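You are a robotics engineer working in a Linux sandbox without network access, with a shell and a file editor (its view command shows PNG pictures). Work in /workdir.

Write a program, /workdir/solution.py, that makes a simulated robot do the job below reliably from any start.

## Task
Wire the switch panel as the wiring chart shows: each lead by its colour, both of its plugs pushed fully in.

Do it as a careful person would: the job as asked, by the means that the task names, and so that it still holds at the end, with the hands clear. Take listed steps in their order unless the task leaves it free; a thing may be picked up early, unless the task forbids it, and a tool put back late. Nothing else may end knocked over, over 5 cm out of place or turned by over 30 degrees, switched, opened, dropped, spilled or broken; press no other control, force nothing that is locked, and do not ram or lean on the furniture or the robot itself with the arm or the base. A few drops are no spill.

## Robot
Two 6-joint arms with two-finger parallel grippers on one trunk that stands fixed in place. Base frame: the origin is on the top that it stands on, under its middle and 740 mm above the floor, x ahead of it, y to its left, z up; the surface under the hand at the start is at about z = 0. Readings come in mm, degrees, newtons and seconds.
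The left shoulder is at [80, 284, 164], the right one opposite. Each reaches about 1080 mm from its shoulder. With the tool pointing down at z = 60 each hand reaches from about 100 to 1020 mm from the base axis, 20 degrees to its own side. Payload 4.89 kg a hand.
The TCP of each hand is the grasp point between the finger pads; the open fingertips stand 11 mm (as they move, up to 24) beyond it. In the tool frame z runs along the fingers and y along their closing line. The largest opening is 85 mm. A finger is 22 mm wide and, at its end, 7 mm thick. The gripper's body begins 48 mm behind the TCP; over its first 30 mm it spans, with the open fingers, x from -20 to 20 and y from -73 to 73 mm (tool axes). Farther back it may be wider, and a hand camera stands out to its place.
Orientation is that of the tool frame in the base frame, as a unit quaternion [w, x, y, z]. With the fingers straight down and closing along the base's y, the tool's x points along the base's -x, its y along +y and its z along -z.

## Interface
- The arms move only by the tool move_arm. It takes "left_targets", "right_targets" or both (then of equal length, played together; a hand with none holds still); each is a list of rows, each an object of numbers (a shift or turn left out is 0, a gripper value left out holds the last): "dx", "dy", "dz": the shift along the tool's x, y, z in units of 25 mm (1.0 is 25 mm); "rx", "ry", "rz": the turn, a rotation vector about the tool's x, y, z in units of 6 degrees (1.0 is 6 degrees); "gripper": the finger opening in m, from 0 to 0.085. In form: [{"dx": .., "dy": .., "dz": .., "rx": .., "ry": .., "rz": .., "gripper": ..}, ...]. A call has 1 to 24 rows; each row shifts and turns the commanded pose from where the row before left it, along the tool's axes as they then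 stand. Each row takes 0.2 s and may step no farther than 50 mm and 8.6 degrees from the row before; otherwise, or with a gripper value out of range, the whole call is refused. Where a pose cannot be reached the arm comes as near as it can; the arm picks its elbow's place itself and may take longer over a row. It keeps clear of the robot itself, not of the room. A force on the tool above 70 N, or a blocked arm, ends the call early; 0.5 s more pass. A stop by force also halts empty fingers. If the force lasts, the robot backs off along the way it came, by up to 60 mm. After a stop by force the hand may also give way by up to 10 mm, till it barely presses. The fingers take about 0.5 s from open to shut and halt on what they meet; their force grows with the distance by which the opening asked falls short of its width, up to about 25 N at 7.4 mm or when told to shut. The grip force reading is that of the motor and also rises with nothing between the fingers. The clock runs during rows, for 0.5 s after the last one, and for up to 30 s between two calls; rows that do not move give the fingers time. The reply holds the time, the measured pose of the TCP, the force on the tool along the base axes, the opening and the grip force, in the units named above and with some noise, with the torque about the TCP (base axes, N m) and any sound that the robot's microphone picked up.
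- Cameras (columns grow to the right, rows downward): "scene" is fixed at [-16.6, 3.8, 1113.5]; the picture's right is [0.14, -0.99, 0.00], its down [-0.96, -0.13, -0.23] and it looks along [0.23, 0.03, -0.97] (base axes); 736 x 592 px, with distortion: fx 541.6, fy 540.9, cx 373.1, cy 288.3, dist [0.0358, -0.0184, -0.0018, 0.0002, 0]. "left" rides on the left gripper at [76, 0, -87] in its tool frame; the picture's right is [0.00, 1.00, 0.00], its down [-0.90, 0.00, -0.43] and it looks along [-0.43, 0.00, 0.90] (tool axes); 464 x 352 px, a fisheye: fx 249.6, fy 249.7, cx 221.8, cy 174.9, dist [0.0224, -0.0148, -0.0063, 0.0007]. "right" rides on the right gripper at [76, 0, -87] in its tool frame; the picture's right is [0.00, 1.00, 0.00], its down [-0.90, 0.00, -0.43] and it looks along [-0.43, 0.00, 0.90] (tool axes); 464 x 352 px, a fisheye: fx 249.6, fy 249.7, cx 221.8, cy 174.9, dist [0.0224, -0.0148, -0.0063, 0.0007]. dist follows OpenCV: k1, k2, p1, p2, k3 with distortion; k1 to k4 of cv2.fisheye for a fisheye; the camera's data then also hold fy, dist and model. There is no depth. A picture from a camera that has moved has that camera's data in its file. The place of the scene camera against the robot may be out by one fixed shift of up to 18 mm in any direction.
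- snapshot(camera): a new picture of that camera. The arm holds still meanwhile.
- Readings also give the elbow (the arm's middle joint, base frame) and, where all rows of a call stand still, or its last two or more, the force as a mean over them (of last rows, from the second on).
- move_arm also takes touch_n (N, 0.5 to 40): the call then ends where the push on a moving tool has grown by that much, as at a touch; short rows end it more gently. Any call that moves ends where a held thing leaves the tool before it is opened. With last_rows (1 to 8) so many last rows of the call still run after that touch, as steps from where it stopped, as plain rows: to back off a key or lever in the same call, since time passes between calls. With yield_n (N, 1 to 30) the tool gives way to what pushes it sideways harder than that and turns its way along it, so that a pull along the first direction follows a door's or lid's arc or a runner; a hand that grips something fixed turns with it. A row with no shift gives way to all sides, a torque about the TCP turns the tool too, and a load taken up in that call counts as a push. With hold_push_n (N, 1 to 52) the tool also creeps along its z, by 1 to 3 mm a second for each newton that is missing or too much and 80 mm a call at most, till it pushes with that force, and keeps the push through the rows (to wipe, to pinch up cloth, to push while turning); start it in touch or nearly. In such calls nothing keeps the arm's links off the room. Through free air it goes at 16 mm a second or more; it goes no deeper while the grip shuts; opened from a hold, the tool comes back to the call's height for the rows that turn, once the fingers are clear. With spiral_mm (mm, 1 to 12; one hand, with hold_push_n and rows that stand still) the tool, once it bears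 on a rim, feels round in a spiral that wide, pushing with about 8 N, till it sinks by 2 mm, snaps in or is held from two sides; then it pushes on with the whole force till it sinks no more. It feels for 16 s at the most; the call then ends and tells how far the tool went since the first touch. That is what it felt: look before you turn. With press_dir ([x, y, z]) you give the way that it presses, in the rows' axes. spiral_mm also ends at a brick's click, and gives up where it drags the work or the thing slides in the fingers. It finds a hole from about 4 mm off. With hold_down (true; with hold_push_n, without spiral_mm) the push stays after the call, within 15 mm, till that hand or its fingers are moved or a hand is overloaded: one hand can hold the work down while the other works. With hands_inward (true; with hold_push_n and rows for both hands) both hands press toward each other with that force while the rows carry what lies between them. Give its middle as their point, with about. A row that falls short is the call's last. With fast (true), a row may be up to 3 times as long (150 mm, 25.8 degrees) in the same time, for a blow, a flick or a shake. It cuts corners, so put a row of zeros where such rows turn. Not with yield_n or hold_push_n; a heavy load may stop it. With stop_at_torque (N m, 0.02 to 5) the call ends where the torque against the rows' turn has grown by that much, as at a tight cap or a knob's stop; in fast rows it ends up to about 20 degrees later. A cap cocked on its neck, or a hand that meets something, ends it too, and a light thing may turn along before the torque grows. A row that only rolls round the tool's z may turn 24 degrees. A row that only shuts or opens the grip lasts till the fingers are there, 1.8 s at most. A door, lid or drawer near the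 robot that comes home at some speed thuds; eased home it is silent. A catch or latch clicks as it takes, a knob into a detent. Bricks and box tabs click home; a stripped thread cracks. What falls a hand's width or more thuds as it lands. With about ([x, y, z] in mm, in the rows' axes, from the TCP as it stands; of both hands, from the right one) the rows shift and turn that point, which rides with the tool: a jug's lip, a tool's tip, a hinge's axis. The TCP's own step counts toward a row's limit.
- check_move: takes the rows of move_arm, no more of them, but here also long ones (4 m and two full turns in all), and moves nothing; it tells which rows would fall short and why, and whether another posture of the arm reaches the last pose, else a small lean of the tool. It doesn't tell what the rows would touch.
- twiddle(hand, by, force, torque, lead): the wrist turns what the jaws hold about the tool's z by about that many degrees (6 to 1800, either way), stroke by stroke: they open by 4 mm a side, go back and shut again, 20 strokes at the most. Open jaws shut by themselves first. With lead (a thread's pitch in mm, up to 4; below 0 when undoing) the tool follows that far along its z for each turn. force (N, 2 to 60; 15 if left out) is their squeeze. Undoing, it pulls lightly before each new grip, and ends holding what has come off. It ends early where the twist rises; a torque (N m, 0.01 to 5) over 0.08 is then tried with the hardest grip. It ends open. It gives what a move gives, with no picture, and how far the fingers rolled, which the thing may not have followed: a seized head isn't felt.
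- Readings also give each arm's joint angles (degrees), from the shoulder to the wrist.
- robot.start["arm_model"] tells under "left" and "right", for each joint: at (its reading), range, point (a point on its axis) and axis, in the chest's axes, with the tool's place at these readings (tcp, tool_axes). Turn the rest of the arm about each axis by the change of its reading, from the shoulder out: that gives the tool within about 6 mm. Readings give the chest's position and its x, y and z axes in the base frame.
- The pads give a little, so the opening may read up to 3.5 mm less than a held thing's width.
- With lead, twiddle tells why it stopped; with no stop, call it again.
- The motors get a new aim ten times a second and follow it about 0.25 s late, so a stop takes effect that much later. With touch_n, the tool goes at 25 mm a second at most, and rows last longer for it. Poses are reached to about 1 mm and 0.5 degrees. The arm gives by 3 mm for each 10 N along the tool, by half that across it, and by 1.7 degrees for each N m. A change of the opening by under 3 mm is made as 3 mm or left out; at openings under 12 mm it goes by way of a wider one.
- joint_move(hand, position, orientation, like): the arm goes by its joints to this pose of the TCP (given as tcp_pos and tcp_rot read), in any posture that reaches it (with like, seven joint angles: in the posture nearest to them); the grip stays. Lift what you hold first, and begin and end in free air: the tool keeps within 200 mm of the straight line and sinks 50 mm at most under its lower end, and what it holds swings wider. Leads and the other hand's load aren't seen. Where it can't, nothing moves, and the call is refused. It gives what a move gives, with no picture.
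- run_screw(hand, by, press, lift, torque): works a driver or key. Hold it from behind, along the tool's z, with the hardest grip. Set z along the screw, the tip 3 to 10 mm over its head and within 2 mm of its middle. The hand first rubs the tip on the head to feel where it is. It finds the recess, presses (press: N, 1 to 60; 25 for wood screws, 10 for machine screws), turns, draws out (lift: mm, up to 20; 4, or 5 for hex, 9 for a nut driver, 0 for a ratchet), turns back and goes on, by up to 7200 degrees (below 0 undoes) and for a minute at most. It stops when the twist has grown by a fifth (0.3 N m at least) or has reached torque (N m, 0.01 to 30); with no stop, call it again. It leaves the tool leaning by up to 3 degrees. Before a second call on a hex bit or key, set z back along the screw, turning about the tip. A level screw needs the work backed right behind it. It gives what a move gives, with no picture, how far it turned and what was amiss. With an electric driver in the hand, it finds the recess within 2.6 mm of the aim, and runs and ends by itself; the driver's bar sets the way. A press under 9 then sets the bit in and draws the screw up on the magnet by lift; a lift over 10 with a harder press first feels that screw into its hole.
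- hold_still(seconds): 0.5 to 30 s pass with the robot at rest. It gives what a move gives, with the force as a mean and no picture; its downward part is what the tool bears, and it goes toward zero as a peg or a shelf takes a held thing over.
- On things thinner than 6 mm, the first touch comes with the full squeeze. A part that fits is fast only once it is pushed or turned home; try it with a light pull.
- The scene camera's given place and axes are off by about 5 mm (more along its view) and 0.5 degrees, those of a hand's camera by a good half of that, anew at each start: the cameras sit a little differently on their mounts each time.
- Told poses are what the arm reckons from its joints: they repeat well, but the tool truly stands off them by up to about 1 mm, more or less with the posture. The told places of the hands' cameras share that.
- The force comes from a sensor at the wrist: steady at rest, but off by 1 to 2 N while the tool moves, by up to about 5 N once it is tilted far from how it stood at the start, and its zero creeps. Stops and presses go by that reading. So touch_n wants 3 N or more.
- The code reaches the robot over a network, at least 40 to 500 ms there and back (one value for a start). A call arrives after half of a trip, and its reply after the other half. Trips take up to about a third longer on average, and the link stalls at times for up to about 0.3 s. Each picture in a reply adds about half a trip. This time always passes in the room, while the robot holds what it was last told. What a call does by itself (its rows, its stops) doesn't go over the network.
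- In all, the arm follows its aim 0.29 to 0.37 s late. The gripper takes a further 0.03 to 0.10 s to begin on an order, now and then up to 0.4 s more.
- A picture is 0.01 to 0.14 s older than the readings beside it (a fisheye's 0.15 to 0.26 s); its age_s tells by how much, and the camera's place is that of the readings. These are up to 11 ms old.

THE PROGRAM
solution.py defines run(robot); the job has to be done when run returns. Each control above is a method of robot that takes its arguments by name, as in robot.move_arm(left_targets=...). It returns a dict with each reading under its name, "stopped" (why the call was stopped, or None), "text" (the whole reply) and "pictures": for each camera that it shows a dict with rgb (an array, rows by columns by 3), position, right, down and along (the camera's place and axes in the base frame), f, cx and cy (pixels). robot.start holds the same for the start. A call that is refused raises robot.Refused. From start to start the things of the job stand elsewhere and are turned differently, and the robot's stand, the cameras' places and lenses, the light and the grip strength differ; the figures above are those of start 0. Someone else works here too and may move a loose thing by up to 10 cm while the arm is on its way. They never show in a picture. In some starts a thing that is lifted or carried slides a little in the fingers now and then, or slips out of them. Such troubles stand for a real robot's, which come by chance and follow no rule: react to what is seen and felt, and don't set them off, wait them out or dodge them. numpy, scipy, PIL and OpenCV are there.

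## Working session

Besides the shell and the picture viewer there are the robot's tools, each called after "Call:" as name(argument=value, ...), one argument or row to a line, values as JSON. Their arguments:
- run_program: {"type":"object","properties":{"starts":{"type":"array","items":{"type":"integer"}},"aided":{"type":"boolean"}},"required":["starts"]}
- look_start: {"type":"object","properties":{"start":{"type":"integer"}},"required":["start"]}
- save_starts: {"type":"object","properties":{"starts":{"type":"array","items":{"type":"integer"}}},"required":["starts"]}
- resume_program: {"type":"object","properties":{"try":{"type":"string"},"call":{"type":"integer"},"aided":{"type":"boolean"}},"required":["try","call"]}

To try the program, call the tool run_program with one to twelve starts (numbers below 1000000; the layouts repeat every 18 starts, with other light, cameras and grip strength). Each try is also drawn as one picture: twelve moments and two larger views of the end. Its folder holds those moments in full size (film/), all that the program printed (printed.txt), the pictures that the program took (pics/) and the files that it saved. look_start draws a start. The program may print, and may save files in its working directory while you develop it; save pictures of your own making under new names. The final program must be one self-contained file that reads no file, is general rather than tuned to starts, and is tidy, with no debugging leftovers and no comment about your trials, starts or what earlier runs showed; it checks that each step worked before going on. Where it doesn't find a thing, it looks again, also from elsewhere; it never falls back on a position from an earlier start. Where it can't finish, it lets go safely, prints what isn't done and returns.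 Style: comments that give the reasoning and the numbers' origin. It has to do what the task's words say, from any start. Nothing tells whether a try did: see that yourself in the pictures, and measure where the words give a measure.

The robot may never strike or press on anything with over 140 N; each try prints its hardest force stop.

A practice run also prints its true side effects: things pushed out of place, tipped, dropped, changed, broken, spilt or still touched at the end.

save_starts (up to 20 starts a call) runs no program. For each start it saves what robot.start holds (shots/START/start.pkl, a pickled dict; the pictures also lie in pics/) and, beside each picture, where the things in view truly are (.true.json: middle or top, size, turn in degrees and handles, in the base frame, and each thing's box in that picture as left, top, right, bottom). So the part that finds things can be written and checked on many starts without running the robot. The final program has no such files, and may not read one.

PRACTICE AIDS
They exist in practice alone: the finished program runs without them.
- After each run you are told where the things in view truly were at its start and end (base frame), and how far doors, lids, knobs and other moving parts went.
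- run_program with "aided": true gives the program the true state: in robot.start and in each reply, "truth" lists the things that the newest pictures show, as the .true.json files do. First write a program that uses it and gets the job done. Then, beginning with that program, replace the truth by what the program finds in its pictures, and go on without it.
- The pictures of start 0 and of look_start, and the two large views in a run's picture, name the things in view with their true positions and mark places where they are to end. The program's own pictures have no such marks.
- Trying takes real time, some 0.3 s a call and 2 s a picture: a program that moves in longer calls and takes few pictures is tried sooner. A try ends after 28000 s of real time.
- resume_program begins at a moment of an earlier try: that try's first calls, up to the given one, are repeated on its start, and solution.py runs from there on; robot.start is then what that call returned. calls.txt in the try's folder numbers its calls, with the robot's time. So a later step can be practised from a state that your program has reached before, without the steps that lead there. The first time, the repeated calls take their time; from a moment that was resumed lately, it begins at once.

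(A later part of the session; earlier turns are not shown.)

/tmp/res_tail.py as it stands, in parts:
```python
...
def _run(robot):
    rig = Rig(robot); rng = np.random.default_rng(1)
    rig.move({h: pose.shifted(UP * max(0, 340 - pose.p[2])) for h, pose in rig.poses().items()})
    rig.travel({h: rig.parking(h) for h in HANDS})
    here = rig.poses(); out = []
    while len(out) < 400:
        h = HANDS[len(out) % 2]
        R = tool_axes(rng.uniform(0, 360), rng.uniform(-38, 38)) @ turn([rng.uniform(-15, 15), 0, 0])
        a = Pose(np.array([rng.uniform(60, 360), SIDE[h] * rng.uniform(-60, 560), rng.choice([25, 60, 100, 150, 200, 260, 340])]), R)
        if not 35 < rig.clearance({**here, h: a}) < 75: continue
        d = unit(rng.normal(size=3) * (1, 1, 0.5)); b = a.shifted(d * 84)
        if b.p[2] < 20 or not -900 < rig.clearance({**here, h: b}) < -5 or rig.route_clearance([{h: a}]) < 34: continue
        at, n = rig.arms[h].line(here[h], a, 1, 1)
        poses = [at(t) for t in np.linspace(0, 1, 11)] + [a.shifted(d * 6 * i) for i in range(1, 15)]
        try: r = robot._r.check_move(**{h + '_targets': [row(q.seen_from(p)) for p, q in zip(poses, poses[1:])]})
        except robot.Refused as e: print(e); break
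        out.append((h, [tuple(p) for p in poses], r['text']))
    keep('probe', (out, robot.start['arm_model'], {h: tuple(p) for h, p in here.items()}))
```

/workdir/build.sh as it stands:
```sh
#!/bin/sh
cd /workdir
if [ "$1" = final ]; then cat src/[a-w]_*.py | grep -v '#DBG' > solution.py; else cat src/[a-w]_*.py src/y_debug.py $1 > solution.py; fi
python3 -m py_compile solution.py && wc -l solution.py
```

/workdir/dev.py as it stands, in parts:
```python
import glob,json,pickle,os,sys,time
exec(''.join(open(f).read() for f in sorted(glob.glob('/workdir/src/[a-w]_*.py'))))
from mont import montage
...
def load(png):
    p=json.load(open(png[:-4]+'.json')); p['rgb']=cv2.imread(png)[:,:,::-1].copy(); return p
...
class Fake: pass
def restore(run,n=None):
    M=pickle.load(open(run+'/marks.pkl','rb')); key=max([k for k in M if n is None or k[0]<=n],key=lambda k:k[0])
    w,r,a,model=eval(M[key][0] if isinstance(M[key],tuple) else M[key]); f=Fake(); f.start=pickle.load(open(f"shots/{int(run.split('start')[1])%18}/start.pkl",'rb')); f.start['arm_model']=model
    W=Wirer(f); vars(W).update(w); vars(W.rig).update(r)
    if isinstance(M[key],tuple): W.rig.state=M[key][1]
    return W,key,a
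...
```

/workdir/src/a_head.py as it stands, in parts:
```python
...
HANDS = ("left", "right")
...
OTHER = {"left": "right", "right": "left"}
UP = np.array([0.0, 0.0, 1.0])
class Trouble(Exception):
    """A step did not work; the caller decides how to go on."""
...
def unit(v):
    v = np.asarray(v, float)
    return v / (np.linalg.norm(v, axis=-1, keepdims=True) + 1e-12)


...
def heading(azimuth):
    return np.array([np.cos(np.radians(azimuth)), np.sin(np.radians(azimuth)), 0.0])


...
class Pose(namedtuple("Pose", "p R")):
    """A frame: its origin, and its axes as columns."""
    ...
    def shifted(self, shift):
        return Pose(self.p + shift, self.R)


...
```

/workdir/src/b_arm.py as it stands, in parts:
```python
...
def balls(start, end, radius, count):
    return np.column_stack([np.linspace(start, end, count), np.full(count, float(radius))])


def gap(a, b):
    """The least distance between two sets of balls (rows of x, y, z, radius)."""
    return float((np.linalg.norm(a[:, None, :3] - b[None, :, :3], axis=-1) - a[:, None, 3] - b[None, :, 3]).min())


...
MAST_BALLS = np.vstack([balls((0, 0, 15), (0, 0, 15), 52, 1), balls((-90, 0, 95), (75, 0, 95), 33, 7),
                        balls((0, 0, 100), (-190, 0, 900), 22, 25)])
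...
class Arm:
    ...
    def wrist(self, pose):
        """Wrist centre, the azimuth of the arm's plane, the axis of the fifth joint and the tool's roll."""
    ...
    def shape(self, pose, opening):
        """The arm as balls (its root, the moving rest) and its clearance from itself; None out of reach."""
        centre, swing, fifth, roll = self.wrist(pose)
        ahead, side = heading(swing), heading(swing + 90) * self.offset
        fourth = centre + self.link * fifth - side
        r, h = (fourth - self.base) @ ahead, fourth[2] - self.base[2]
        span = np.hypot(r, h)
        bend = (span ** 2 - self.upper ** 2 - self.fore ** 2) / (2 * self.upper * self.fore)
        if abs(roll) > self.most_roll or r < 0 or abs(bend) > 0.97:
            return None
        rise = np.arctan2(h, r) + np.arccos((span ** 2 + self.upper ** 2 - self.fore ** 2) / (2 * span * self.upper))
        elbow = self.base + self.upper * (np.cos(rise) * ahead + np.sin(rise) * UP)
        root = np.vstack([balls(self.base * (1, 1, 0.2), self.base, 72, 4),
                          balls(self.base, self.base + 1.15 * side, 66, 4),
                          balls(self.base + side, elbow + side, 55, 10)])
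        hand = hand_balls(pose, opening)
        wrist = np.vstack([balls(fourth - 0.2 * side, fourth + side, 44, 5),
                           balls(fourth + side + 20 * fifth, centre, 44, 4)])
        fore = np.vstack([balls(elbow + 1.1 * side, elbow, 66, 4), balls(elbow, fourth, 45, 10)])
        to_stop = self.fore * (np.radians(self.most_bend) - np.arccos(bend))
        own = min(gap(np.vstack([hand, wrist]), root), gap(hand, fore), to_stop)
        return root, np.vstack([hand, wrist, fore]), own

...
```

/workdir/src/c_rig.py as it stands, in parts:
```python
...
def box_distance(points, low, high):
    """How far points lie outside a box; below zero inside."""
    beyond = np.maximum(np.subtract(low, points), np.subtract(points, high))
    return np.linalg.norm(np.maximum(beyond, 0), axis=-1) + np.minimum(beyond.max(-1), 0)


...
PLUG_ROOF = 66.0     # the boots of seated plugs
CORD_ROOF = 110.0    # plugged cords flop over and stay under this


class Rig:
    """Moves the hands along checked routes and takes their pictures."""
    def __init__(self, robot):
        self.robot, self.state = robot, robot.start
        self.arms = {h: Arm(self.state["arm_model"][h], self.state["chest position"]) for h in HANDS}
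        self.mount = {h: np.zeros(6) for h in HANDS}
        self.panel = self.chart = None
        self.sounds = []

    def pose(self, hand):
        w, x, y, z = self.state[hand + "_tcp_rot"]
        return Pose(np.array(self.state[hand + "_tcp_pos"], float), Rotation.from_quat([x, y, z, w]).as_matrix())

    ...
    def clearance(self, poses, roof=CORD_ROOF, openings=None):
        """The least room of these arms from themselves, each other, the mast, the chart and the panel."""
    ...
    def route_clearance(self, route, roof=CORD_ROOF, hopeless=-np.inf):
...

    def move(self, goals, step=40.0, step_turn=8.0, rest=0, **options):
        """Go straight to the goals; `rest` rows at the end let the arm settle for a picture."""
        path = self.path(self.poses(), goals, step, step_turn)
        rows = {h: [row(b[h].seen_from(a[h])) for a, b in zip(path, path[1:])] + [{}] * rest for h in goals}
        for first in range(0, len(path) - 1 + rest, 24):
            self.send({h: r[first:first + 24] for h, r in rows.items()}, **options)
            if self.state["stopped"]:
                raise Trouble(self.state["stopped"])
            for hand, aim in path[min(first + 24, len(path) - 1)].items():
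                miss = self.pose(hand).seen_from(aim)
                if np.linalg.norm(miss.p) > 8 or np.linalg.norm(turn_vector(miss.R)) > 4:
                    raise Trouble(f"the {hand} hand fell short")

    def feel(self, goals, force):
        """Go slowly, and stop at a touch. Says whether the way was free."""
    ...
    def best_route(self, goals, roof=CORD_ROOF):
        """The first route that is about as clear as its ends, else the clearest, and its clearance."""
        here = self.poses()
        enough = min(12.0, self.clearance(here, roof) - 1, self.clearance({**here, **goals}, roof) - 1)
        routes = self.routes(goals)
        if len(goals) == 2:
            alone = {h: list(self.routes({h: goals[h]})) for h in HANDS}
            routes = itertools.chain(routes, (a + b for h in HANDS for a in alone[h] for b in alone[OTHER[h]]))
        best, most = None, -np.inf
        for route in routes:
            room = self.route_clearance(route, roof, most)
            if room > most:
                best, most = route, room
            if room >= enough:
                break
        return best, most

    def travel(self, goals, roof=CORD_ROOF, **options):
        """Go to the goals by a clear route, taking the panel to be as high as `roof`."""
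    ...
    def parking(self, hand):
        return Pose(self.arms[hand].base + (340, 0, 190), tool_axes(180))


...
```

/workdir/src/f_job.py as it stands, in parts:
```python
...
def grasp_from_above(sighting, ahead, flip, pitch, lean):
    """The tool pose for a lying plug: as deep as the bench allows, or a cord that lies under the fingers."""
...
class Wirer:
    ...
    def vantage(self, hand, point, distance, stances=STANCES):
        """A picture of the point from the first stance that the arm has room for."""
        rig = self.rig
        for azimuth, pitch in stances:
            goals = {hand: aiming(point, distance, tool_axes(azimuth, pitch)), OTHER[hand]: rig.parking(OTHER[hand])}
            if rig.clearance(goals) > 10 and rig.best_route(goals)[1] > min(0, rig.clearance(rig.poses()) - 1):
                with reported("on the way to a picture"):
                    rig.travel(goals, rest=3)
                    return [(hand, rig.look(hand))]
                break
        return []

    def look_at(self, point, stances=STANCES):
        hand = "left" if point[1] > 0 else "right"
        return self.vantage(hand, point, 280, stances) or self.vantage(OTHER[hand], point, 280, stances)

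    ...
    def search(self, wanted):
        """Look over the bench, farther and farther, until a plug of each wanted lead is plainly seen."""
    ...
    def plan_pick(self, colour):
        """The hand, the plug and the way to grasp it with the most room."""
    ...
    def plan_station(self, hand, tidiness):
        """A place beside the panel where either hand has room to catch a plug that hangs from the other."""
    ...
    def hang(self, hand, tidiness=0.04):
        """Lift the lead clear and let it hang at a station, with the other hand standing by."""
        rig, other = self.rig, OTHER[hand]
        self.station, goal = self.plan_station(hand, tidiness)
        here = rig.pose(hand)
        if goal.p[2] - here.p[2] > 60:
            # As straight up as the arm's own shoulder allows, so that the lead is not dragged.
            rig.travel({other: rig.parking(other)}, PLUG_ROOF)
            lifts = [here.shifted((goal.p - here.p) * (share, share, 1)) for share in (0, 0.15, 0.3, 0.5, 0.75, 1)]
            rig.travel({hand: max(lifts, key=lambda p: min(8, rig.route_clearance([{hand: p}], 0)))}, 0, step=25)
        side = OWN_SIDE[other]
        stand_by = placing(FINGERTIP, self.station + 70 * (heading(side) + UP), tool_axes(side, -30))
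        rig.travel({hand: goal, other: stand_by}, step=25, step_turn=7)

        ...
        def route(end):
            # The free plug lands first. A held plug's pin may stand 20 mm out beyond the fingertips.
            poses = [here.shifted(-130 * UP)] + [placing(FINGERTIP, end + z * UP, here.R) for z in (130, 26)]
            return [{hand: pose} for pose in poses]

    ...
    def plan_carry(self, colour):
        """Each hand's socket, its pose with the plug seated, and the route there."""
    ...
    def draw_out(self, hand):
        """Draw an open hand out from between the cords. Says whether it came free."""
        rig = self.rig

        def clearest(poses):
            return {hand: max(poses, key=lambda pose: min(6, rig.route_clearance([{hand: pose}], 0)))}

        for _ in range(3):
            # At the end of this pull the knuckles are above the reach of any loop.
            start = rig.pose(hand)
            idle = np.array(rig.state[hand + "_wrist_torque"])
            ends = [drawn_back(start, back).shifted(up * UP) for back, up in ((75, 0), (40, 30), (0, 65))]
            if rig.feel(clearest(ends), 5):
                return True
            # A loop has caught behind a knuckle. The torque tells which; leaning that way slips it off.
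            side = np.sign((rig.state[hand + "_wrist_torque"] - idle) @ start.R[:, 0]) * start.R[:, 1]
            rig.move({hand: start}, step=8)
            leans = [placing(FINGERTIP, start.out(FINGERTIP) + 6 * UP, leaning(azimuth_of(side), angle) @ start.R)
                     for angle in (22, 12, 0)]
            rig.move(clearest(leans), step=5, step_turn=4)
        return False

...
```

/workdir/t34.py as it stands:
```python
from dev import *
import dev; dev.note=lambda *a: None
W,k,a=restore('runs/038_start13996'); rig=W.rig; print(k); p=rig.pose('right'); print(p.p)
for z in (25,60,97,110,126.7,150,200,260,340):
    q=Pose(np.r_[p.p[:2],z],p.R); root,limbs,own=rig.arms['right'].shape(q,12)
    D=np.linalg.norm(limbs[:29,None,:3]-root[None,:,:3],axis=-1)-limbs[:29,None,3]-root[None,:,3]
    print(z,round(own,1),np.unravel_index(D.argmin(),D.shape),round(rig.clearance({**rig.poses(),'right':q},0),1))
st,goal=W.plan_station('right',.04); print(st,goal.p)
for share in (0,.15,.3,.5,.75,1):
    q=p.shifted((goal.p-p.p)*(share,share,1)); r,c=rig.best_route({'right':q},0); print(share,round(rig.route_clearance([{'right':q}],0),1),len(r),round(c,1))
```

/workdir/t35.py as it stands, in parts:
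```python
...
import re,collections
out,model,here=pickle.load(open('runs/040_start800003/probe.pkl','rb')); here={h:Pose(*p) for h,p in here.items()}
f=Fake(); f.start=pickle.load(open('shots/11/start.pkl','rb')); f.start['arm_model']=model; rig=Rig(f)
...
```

```bash
cd /workdir && sed 's/b,12)/b,85)/g; s/{h:12}/{h:85}/' t35.py > t36.py && python3 t36.py | grep "body\"" ; sed 's/shape(q,12)/shape(q,85)/' t34.py > t37.py; python3 t37.py | sed -n 3,11p; sed -i 's/    here = rig.poses(); out = \[\]/    rig.grip({h: 12 for h in HANDS}); here = rig.poses(); out = []/; s/len(out) < 400/len(out) < 500/; s/35 < rig.clearance/45 < rig.clearance/; s/< 34: continue/< 38: continue/' /tmp/res_tail.py; ./build.sh /tmp/res_tail.py
```

```text
("e robot's body", 'body-mast') 17 [-22.  -9.  -6.  -4.  -1.]
("e robot's body", 'body-root1') 2 [ 2. 10. 18. 27. 35.]
("e robot's body", 'cam-mast') 8 [-12.  -9.  -9.  -6.  -5.]
("e robot's body", 'cam-root1') 34 [-3.  4. 10. 12. 20.]
("e robot's body", 'finger-mast') 19 [-25. -11.  -9.  -8.  -2.]
("e robot's body", 'finger-root0') 11 [ 2.  8. 12. 14. 17.]
("e robot's body", 'finger-root1') 60 [-8.  2.  8. 12. 21.]
("e robot's body", 'finger-root2') 2 [16. 16. 16. 16. 16.]
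("e robot's body", 'fore-mast') 28 [-13.  -7.  -1.   7.  25.]
("e robot's body", 'link-mast') 10 [-32.  -5.  -4.  -3.  -1.]
("e robot's body", 'link-root1') 43 [-1. 13. 19. 23. 30.]
("e robot's body", 'wrist-mast') 4 [-10. -10.  -9.  -4.   5.]
("e robot's body", 'wrist-root2') 50 [-9. -4. -3. -2.  1.]
25 28.0 (np.int64(12), np.int64(7)) 28.0
60 39.2 (np.int64(7), np.int64(6)) 41.2
97 23.1 (np.int64(6), np.int64(6)) 29.7
110 19.1 (np.int64(1), np.int64(7)) 26.2
126.7 9.8 (np.int64(0), np.int64(7)) 22.0
150 -0.1 (np.int64(0), np.int64(7)) 13.4
200 0.7 (np.int64(0), np.int64(7)) 14.1
260 35.5 (np.int64(0), np.int64(7)) 45.1
340 77.0 (np.int64(0), np.int64(10)) 77.0
1650 solution.py
```

Call:
resume_program(
  try="037_start800003",
  call=1,
)

```text
start 800003: the program ran to its end; ended at 126 s after 503 calls; force stops 0; side effects: none; picture: runs/041_start800003/film.png
truly, at the start (base frame, mm): brown lead middle [205.0, 440.0, 3.0]; brown plug middle [232.0, 359.0, 6.0], turned -54.0 degrees; brown plug middle [269.0, 383.0, 6.0], turned -62.0 degrees; red lead middle [103.0, -249.0, 3.0]; red plug middle [107.0, -163.0, 6.0], turned -107.0 degrees; red plug middle [149.0, -177.0, 6.0], turned -105.0 degrees; blue lead middle [286.0, 359.0, 3.0]; blue plug middle [307.0, 276.0, 6.0], turned -59.0 degrees; blue plug middle [345.0, 297.0, 6.0], turned -64.0 degrees; orange lead middle [238.0, -227.0, 3.0]; orange plug middle [260.0, -144.0, 6.0], turned -125.0 degrees; orange plug middle [298.0, -166.0, 6.0], turned -121.0 degrees; yellow lead middle [476.0, 358.0, 3.0]; yellow plug middle [442.0, 279.0, 6.0], turned -99.0 degrees; yellow plug middle [486.0, 273.0, 6.0], turned -104.0 degrees; purple lead middle [439.0, -280.0, 3.0]
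truly, at the end (base frame, mm): brown lead middle [205.0, 440.0, 3.0]; brown plug middle [232.0, 359.0, 6.0], turned -54.0 degrees; brown plug middle [269.0, 383.0, 6.0], turned -62.0 degrees; red lead middle [103.0, -249.0, 3.0]; red plug middle [107.0, -163.0, 6.0], turned -107.0 degrees; red plug middle [149.0, -177.0, 6.0], turned -105.0 degrees; blue lead middle [286.0, 359.0, 3.0]; blue plug middle [307.0, 276.0, 6.0], turned -59.0 degrees; blue plug middle [345.0, 297.0, 6.0], turned -64.0 degrees; orange lead middle [238.0, -227.0, 3.0]; orange plug middle [260.0, -144.0, 6.0], turned -125.0 degrees; orange plug middle [298.0, -166.0, 6.0], turned -121.0 degrees; yellow lead middle [476.0, 358.0, 3.0]; yellow plug middle [442.0, 279.0, 6.0], turned -99.0 degrees; yellow plug middle [486.0, 273.0, 6.0], turned -104.0 degrees; purple lead middle [439.0, -280.0, 3.0]
```

```bash
cd /workdir && sed -i 's/040_start/041_start/' t35.py t36.py && python3 t35.py; echo; python3 t36.py | grep 'finger\|link'
```

```text
(' the other arm', 'body-fore') 4 [-1. -1.  1.  9. 28.]
(' the other arm', 'cam-fore') 1 [28. 28. 28. 28. 28.]
(' the other arm', 'finger-mast') 1 [-2. -2. -2. -2. -2.]
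(' the other arm', 'link-mast') 2 [-9. -5. -2.  1.  4.]
(' the other arm', 'wrist-mast') 5 [-2. 14. 22. 25. 46.]
("e robot's body", 'body-mast') 14 [-7. -6. -4.  6. 10.]
("e robot's body", 'body-root1') 3 [ 2. 12. 22. 26. 31.]
("e robot's body", 'cam-mast') 16 [-12. -10.  -8.  -6.  -2.]
("e robot's body", 'cam-root0') 2 [0. 0. 1. 1. 1.]
("e robot's body", 'cam-root1') 44 [-5.  3. 10. 12. 27.]
("e robot's body", 'finger-mast') 9 [-14. -10.  -4.  -2.   2.]
("e robot's body", 'finger-root0') 8 [ 5.  9. 14. 20. 34.]
("e robot's body", 'finger-root1') 52 [-1.  7. 13. 20. 26.]
("e robot's body", 'fore-mast') 57 [-15.  -9.  -4.   4.  22.]
("e robot's body", 'link-mast') 22 [-9. -3. -2. -1.  3.]
("e robot's body", 'link-root0') 2 [-3. -2. -2. -2. -1.]
("e robot's body", 'link-root1') 63 [-2. 13. 18. 22. 26.]
("e robot's body", 'wrist-mast') 8 [-11. -10.  -9.  -2.   3.]
("e robot's body", 'wrist-root1') 3 [-5. -5. -5. -5. -5.]
("e robot's body", 'wrist-root2') 80 [-10.  -4.  -3.  -2.   2.]
('free', '') 96 [0. 0. 0. 0. 0.]
('none', '') 8 [0. 0. 0. 0. 0.]

(' the other arm', 'finger-mast') 4 [-2. -1.  1.  6. 14.]
(' the other arm', 'link-mast') 2 [-9. -8. -7. -6. -5.]
("e robot's body", 'finger-mast') 17 [-31. -25. -18. -12.   9.]
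("e robot's body", 'finger-root0') 5 [-21. -15.   5.  15.  28.]
("e robot's body", 'finger-root1') 80 [-31. -14.  -4.   7.  26.]
("e robot's body", 'link-mast') 17 [-21. -16. -12. -10.  -8.]
("e robot's body", 'link-root0') 4 [-3. -2. -1. -1. -1.]
("e robot's body", 'link-root1') 48 [-4.  1.  5. 12. 23.]
```

```bash
cd /workdir && cat > t38.py <<'EOF'
from dev import *
import re
S=[];E=[];FS=[];FE=[]
for run,op in (('040',85),('041',12)):
    out,model,here=pickle.load(open(f'runs/{run}_start800003/probe.pkl','rb'))
    f=Fake(); f.start=pickle.load(open('shots/11/start.pkl','rb')); f.start['arm_model']=model; rig=Rig(f)
    for h,poses,text in out:
        m=re.search(r'row (\d+): ([^;]*body); short by ([\d.]+) mm',text)
        if not m or int(m.group(1))<12: continue
        i=int(m.group(1)); p,q=Pose(*poses[i-1]),Pose(*poses[i]); b=q.shifted(unit(p.p-q.p)*float(m.group(3))); A=rig.arms[h]
        if A.shape(b,op) is None: continue
        root,limbs,own=A.shape(b,op); sw=A.wrist(b)[1]; F=np.column_stack([heading(sw),heading(sw+90)*np.sign(A.offset),UP])
        g=dict(s=gap(limbs[:21],root[:8]),u=gap(limbs[:30],root[8:]),e=gap(limbs[30:],MAST_BALLS),m=gap(limbs[:30],MAST_BALLS))
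        k=min(g,key=g.get)
        if k=='s' and min(g['u'],g['m'])>8 and g['e']>25: S.append(np.c_[(limbs[:21,:3]-A.base)@F,limbs[:21,3]])
        if k=='e' and min(g['u'],g['m'])>8 and g['s']>30: E.append((np.c_[(MAST_BALLS[:,:3]-limbs[33,:3])@F,MAST_BALLS[:,3]],gap(limbs[34:],MAST_BALLS),g['e']))
S=np.array(S); print(len(S),len(E),A.offset)
def drum(P,ax,r,lo,hi):
    rad=np.linalg.norm(np.delete(P[...,:3],ax,-1),axis=-1)
    return (box_distance(np.stack([rad,P[...,ax]],-1),(-999,lo),(r,hi))-P[...,3]).min(-1)
f=lambda x: np.minimum(drum(S,1,x[0],0,x[1]),drum(S,2,x[2],-200,x[3]))
x=least_squares(f,[70,210,72,70],loss='soft_l1',f_scale=3).x; print(x,np.percentile(f(x),[0,5,25,50,75,95,100]).round())
EE=np.array([e[0] for e in E]); rest=np.array([e[1] for e in E])
f=lambda x: np.minimum(drum(EE,1,*x),rest+8)
x=least_squares(f,[60,-60,200],loss='soft_l1',f_scale=3).x; print(x,np.percentile(f(x),[0,5,25,50,75,95,100]).round(),np.percentile([e[2] for e in E],[0,5,25,50,75,95,100]).round())
EOF
python3 t38.py
```

```text
310 59 133.97038
[ 79.31 176.78  88.04  50.31] [-23. -13.  -6.  -0.   7.  13.  25.]
[  48.72 -277.09  211.68] [-19. -16.  -9.   0.   9.  21.  44.] [-15. -14.  -9.  -4.   5.  16.  28.]
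```

```bash
cd /workdir && cat > ed.py <<'EOF'
import glob,atexit
F={f:open(f).read() for f in sorted(glob.glob('/workdir/src/[a-w]_*.py'))}
def rep(a,b):
    hits=[f for f in F if a in F[f]]
    assert len(hits)==1 and F[hits[0]].count(a)==1,(a,hits); F[hits[0]]=F[hits[0]].replace(a,b)
def save():
    for f in F: open(f,'w').write(F[f])
EOF
python3 - <<'EOF'
from ed import *
rep("balls(self.base, self.base + 1.15 * side, 66, 4),","balls(self.base, self.base + 1.15 * side, 76, 4),")
rep('''        self.sounds = []
''','''        self.sounds = []
        # The clearance that is good enough for a route. The robot's own guard may stop
        # the arm 15 mm before the balls meet; where it does, roomier routes are sought.
        self.ample = 15.0
''')
rep('''                    raise Trouble(f"the {hand} hand fell short")
''','''                    self.ample = min(self.ample + 15, 45)
                    raise Trouble(f"the {hand} hand fell short")
''')
rep("enough = min(12.0, self.clearance(here, roof) - 1,","enough = min(self.ample, self.clearance(here, roof) - 1,")
rep('''    def move(self, goals, step=40.0,''','''    def clearest(self, hand, poses, enough):
        """As a goal, the first pose with enough room on the straight way there, else the one with the most."""
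        return {hand: max(poses, key=lambda pose: min(enough, self.route_clearance([{hand: pose}], NO_ROOF)))}

    def move(self, goals, step=40.0,''')
rep('''CORD_ROOF = 110.0    # plugged cords flop over and stay under this
''','''CORD_ROOF = 110.0    # plugged cords flop over and stay under this
NO_ROOF = -50.0      # for a hand that works on the panel, or is only to rise from it
''')
rep("rig.travel({hand: max(lifts, key=lambda p: min(8, rig.route_clearance([{hand: p}], 0)))}, 0, step=25)","rig.travel(rig.clearest(hand, lifts, rig.ample), NO_ROOF, step=25)")
rep('''        rig = self.rig

        def clearest(poses):
            return {hand: max(poses, key=lambda pose: min(6, rig.route_clearance([{hand: pose}], 0)))}

        for _ in range(3):
''','''        rig = self.rig
        for _ in range(3):
''')
rep("rig.feel(clearest(ends), 5)","rig.feel(rig.clearest(hand, ends, 6), 5)")
rep("rig.move(clearest(leans), step=5, step_turn=4)","rig.move(rig.clearest(hand, leans, 6), step=5, step_turn=4)")
rep('''        rig = self.rig
        for height, step in ((110, 8), (160, 20)):
            low = {hand: pose for hand, pose in rig.poses().items() if pose.p[2] < height - 20}
            if low:
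                rig.move({hand: pose.shifted(UP * (height - pose.p[2])) for hand, pose in low.items()}, step=step)
''','''        rig = self.rig
        for height, step in ((110, 8), (160, 20)):
            goals = {}
            for hand, pose in rig.poses().items():
                if pose.p[2] < height - 20:
                    # Straight up out of a socket; elsewhere also away from the arm's shoulder if that is in the way.
                    slopes = (0,) if hand in self.ready and height == 110 else (0, 0.4, 0.8)
                    away = unit((pose.p - rig.arms[hand].base) * (1, 1, 0))
                    ends = [pose.shifted((height - pose.p[2]) * (UP + slope * away)) for slope in slopes]
                    goals.update(rig.clearest(hand, ends, rig.ample))
            if goals:
                rig.move(goals, step=step)
''')
save()
EOF
grep -nE 'clearance\(.*, 0[,)]|, 0, hopeless|PLUG_ROOF, -20' src/f_job.py | cut -c1-170
```

```text
227:        for roof in (PLUG_ROOF, -20):
492:                choices.append([(swing, pose) for swing, pose in poses if rig.clearance({hand: pose}, 0) > 8])
495:                room = rig.clearance(seated, 0)
501:            room = rig.route_clearance(route + [{h: seated[h]} for h in HANDS], 0, hopeless=0)
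502:            if room >= min(8, rig.clearance(rig.poses(), 0) - 1):
525:        note('    straighten', angle, rig.clearance({**rig.poses(), hand: turned}, 0))  #DBG
526:        if rig.clearance({**rig.poses(), hand: turned}, 0) > 0:
583:                route = max(routes, key=lambda route: min(6, rig.route_clearance(route, 0)))
709:                    key=lambda hover: min(8, rig.clearance({hand: hover}, 0)))
```

```bash
cd /workdir && python3 - <<'EOF'
from ed import *
rep("NO_ROOF = -50.0 ","NO_ROOF = -20.0 ")
rep("for roof in (PLUG_ROOF, -20):","for roof in (PLUG_ROOF, NO_ROOF):")
rep("rig.clearance({hand: pose}, 0) > 8","rig.clearance({hand: pose}, NO_ROOF) > 8")
rep("rig.clearance(seated, 0)","rig.clearance(seated, NO_ROOF)")
rep("for h in HANDS], 0, hopeless=0)","for h in HANDS], NO_ROOF, hopeless=0)")
rep("rig.clearance(rig.poses(), 0) - 1)","rig.clearance(rig.poses(), NO_ROOF) - 1)")
rep("if rig.clearance({**rig.poses(), hand: turned}, 0) > 0:","if rig.clearance({**rig.poses(), hand: turned}, NO_ROOF) > 0:")
rep("min(6, rig.route_clearance(route, 0)))","min(6, rig.route_clearance(route, NO_ROOF)))")
rep("rig.clearance({hand: hover}, 0)))","rig.clearance({hand: hover}, NO_ROOF)))")
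rep('''        for height, step in ((110, 8), (160, 20)):
''','''        # First straight up, the way they came; then also away from the arm's shoulder if that is in the way.
        for height, step, slopes in ((95, 8, (0,)), (160, 15, (0, 0.4, 0.8))):
''')
rep('''                    # Straight up out of a socket; elsewhere also away from the arm's shoulder if that is in the way.
                    slopes = (0,) if hand in self.ready and height == 110 else (0, 0.4, 0.8)
''','')
save()
EOF
./build.sh final; python3 lint.py; cat > t39.py <<'EOF'
from dev import *
import dev
N=[]; dev.note=lambda *a: N.append(a)
seen=set()
runs=[]
for run in sorted(glob.glob('runs/02[34]_*')+glob.glob('runs/032_*'))[::-1]:
    lay=int(run.split('start')[1])%18
    if lay not in seen: seen.add(lay); runs.append((lay,run))
for lay,run in sorted(runs)[int(sys.argv[1])::2]:
    M=pickle.load(open(run+'/marks.pkl','rb')); out={'pick':[],'hang':[],'plan_carry':[]}; done=set()
    for k in M:
        if k[1] not in out: continue
        w,r,a,model=eval(M[k][0]); W,_,_=restore(run,k[0]); vars(W).update(w); W.rig.state=M[k][1]; rig=W.rig
        if k[1]!='hang':
            if (k[1],a[0]) in done: continue
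            done.add((k[1],a[0]))
        try:
            if k[1]=='pick':
                hand,s,ahead,style,roof=W.plan_pick(a[0]); g=grasp_from_above(s,ahead,*style)
                v=rig.best_route({hand:g.shifted(70*UP),OTHER[hand]:rig.parking(OTHER[hand])},roof)[1]
            elif k[1]=='hang':
                if len(out['hang'])>5: continue
                st,goal=W.plan_station(a[0],.04); here=rig.pose(a[0])
                g=rig.clearest(a[0],[here.shifted((goal.p-here.p)*(s,s,1)) for s in (0,.15,.3,.5,.75,1)],15); v=rig.best_route(g,NO_ROOF)[1]
            else: W.plan_carry(a[0]); v=N[-1][-1]
            out[k[1]].append('%.0f'%v)
        except Trouble as t: out[k[1]].append('FAIL')
    print(lay,*[k[:4]+' '+' '.join(v)+' |' for k,v in out.items()],flush=True)
EOF
export OMP_NUM_THREADS=1; (python3 t39.py 0 & python3 t39.py 1; wait) | sort -n
```

```text
1558 solution.py
undefined set()
0 pick 28 16 45 36 21 54 | hang 65 80 80 80 77 70 | plan 30 33 53 57 32 26 |
2 pick 42 24 27 20 25 48 | hang 10 72 79 59 76 71 | plan 8 15 43 58 31 27 |Traceback (most recent call last):
  File "/workdir/t39.py", line 19, in <module>
    hand,s,ahead,style,roof=W.plan_pick(a[0]); g=grasp_from_above(s,ahead,*style)
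                            ~~~~~~~~~~~^^^^^^
  File "<string>", line 1042, in plan_pick
  File "<string>", line 1042, in <genexpr>
  File "<string>", line 860, in grasp_from_above
TypeError: 'float' object is not subscriptable
Traceback (most recent call last):
  File "/workdir/t39.py", line 19, in <module>
    hand,s,ahead,style,roof=W.plan_pick(a[0]); g=grasp_from_above(s,ahead,*style)
                            ~~~~~~~~~~~^^^^^^
  File "<string>", line 1042, in plan_pick
  File "<string>", line 1042, in <genexpr>
  File "<string>", line 860, in grasp_from_above
TypeError: 'float' object is not subscriptable
```

```bash
cd /workdir && sed -i 's/^        if k\[1\]!=.hang.:/        W.lying={c:[s if isinstance(s.crowding,dict) else s._replace(crowding=dict.fromkeys(LANDINGS,s.crowding)) for s in v] for c,v in W.lying.items()}\n&/' t39.py; export OMP_NUM_THREADS=1; (python3 t39.py 0 & python3 t39.py 1; wait) | sort -n; grep -h 'carry.*BOARD L' runs/032_start{38,51}/printed.txt
```

```text
0 pick 28 16 45 36 21 54 | hang 65 80 80 80 77 70 | plan 30 33 53 57 32 26 |
1 pick 34 20 22 37 22 28 | hang 77 16 80 80 66 80 | plan 30 40 58 58 31 27 |
2 pick 42 24 27 20 25 48 | hang 10 72 79 59 76 71 | plan 8 15 43 58 31 27 |
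3 pick 63 19 20 36 21 34 | hang 75 74 70 80 15 62 | plan 11 29 57 58 19 10 |
4 pick 39 39 23 30 22 37 | hang 66 80 80 80 74 80 | plan 29 40 58 58 32 26 |
5 pick 41 24 19 34 18 46 | hang 57 75 75 80 80 25 | plan 18 30 58 57 28 27 |
6 pick 17 21 25 43 18 55 | hang 27 80 79 80 62 71 | plan 29 26 57 57 31 26 |
7 pick 12 27 17 44 26 46 | hang 58 80 74 80 55 54 | plan 30 40 58 58 32 27 |
8 pick 53 20 37 24 26 40 | hang 65 80 80 80 66 51 | plan 8 26 55 57 32 26 |
9 pick 27 26 21 38 32 44 | hang 77 76 80 80 73 80 | plan 29 40 58 58 31 27 |
10 pick 13 17 22 33 35 41 | hang 19 80 80 80 49 72 | plan 17 30 58 49 28 27 |
11 pick 78 17 53 33 39 30 | hang 54 34 74 72 62 80 | plan 35 48 28 9 16 58 |
12 pick 78 37 18 39 19 52 | hang 78 80 68 80 48 80 | plan 33 16 47 58 27 8 |
13 pick 11 21 24 39 30 56 | hang 22 80 80 80 78 80 | plan 8 40 58 57 31 26 |
14 pick 44 21 23 35 30 33 | hang 50 80 80 72 45 42 | plan 19 18 32 58 32 26 |
15 pick 33 19 21 42 21 44 | hang 39 80 70 55 79 75 | plan 14 23 45 27 13 19 |
16 pick 23 16 19 41 29 50 | hang 37 78 79 80 74 75 | plan 30 40 58 58 32 26 |
17 pick 40 23 25 34 26 54 | hang 71 80 80 80 64 80 | plan 30 40 58 58 31 26 |
#72 carry 23.00 (SWITCH 2 BOARD L) (-165.98 -0.98) 30 8.10
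#73 carry 11.64 (BOARD L SWITCH 2) (13.40 -76.60) 15 13.96
```

```bash
cd /workdir && ls && ./build.sh final && python3 lint.py && wc solution.py && ls runs | tail -20
```

```text
__pycache__
build.sh
catch0.pkl
catch1.pkl
close.pkl
dev.py
drop.txt
e.sh
ed.py
exp_base.py
f.sh
inhand.py
jam.txt
lib0.py
lint.py
m.py
mkset.py
mm.py
mont.py
p.sh
pics
pull.txt
purple.py
q.py
res.py
runs
set.pkl
shots
show.py
solution.py
solution_037.py
src
src_016
src_023
src_031
src_036
src_037
start0
t1.py
t10.py
t11.py
t12.py
t13.py
t14.py
t15.py
t16.py
t17.py
t18.py
t19.py
t2.py
t20.py
t21.py
t22.py
t23.py
t24.py
t25.py
t26.py
t27.py
t28.py
t29.py
t3.py
t30.py
t31.py
t32.py
t33.py
t34.py
t35.py
t36.py
t37.py
t38.py
t39.py
t4.py
t5.py
t6.py
t7.py
t8.py
t9.py
v
1558 solution.py
undefined set()
 1558  9953 79447 solution.py
032_start51
032_start53
033_start47
034_start47
035_start47
036_start50
037_start1027
037_start13996
037_start162246
037_start23224
037_start270049
037_start422224
037_start558135
037_start5601
037_start72386
037_start800003
038_start13996
039_start800003
040_start800003
041_start800003
```

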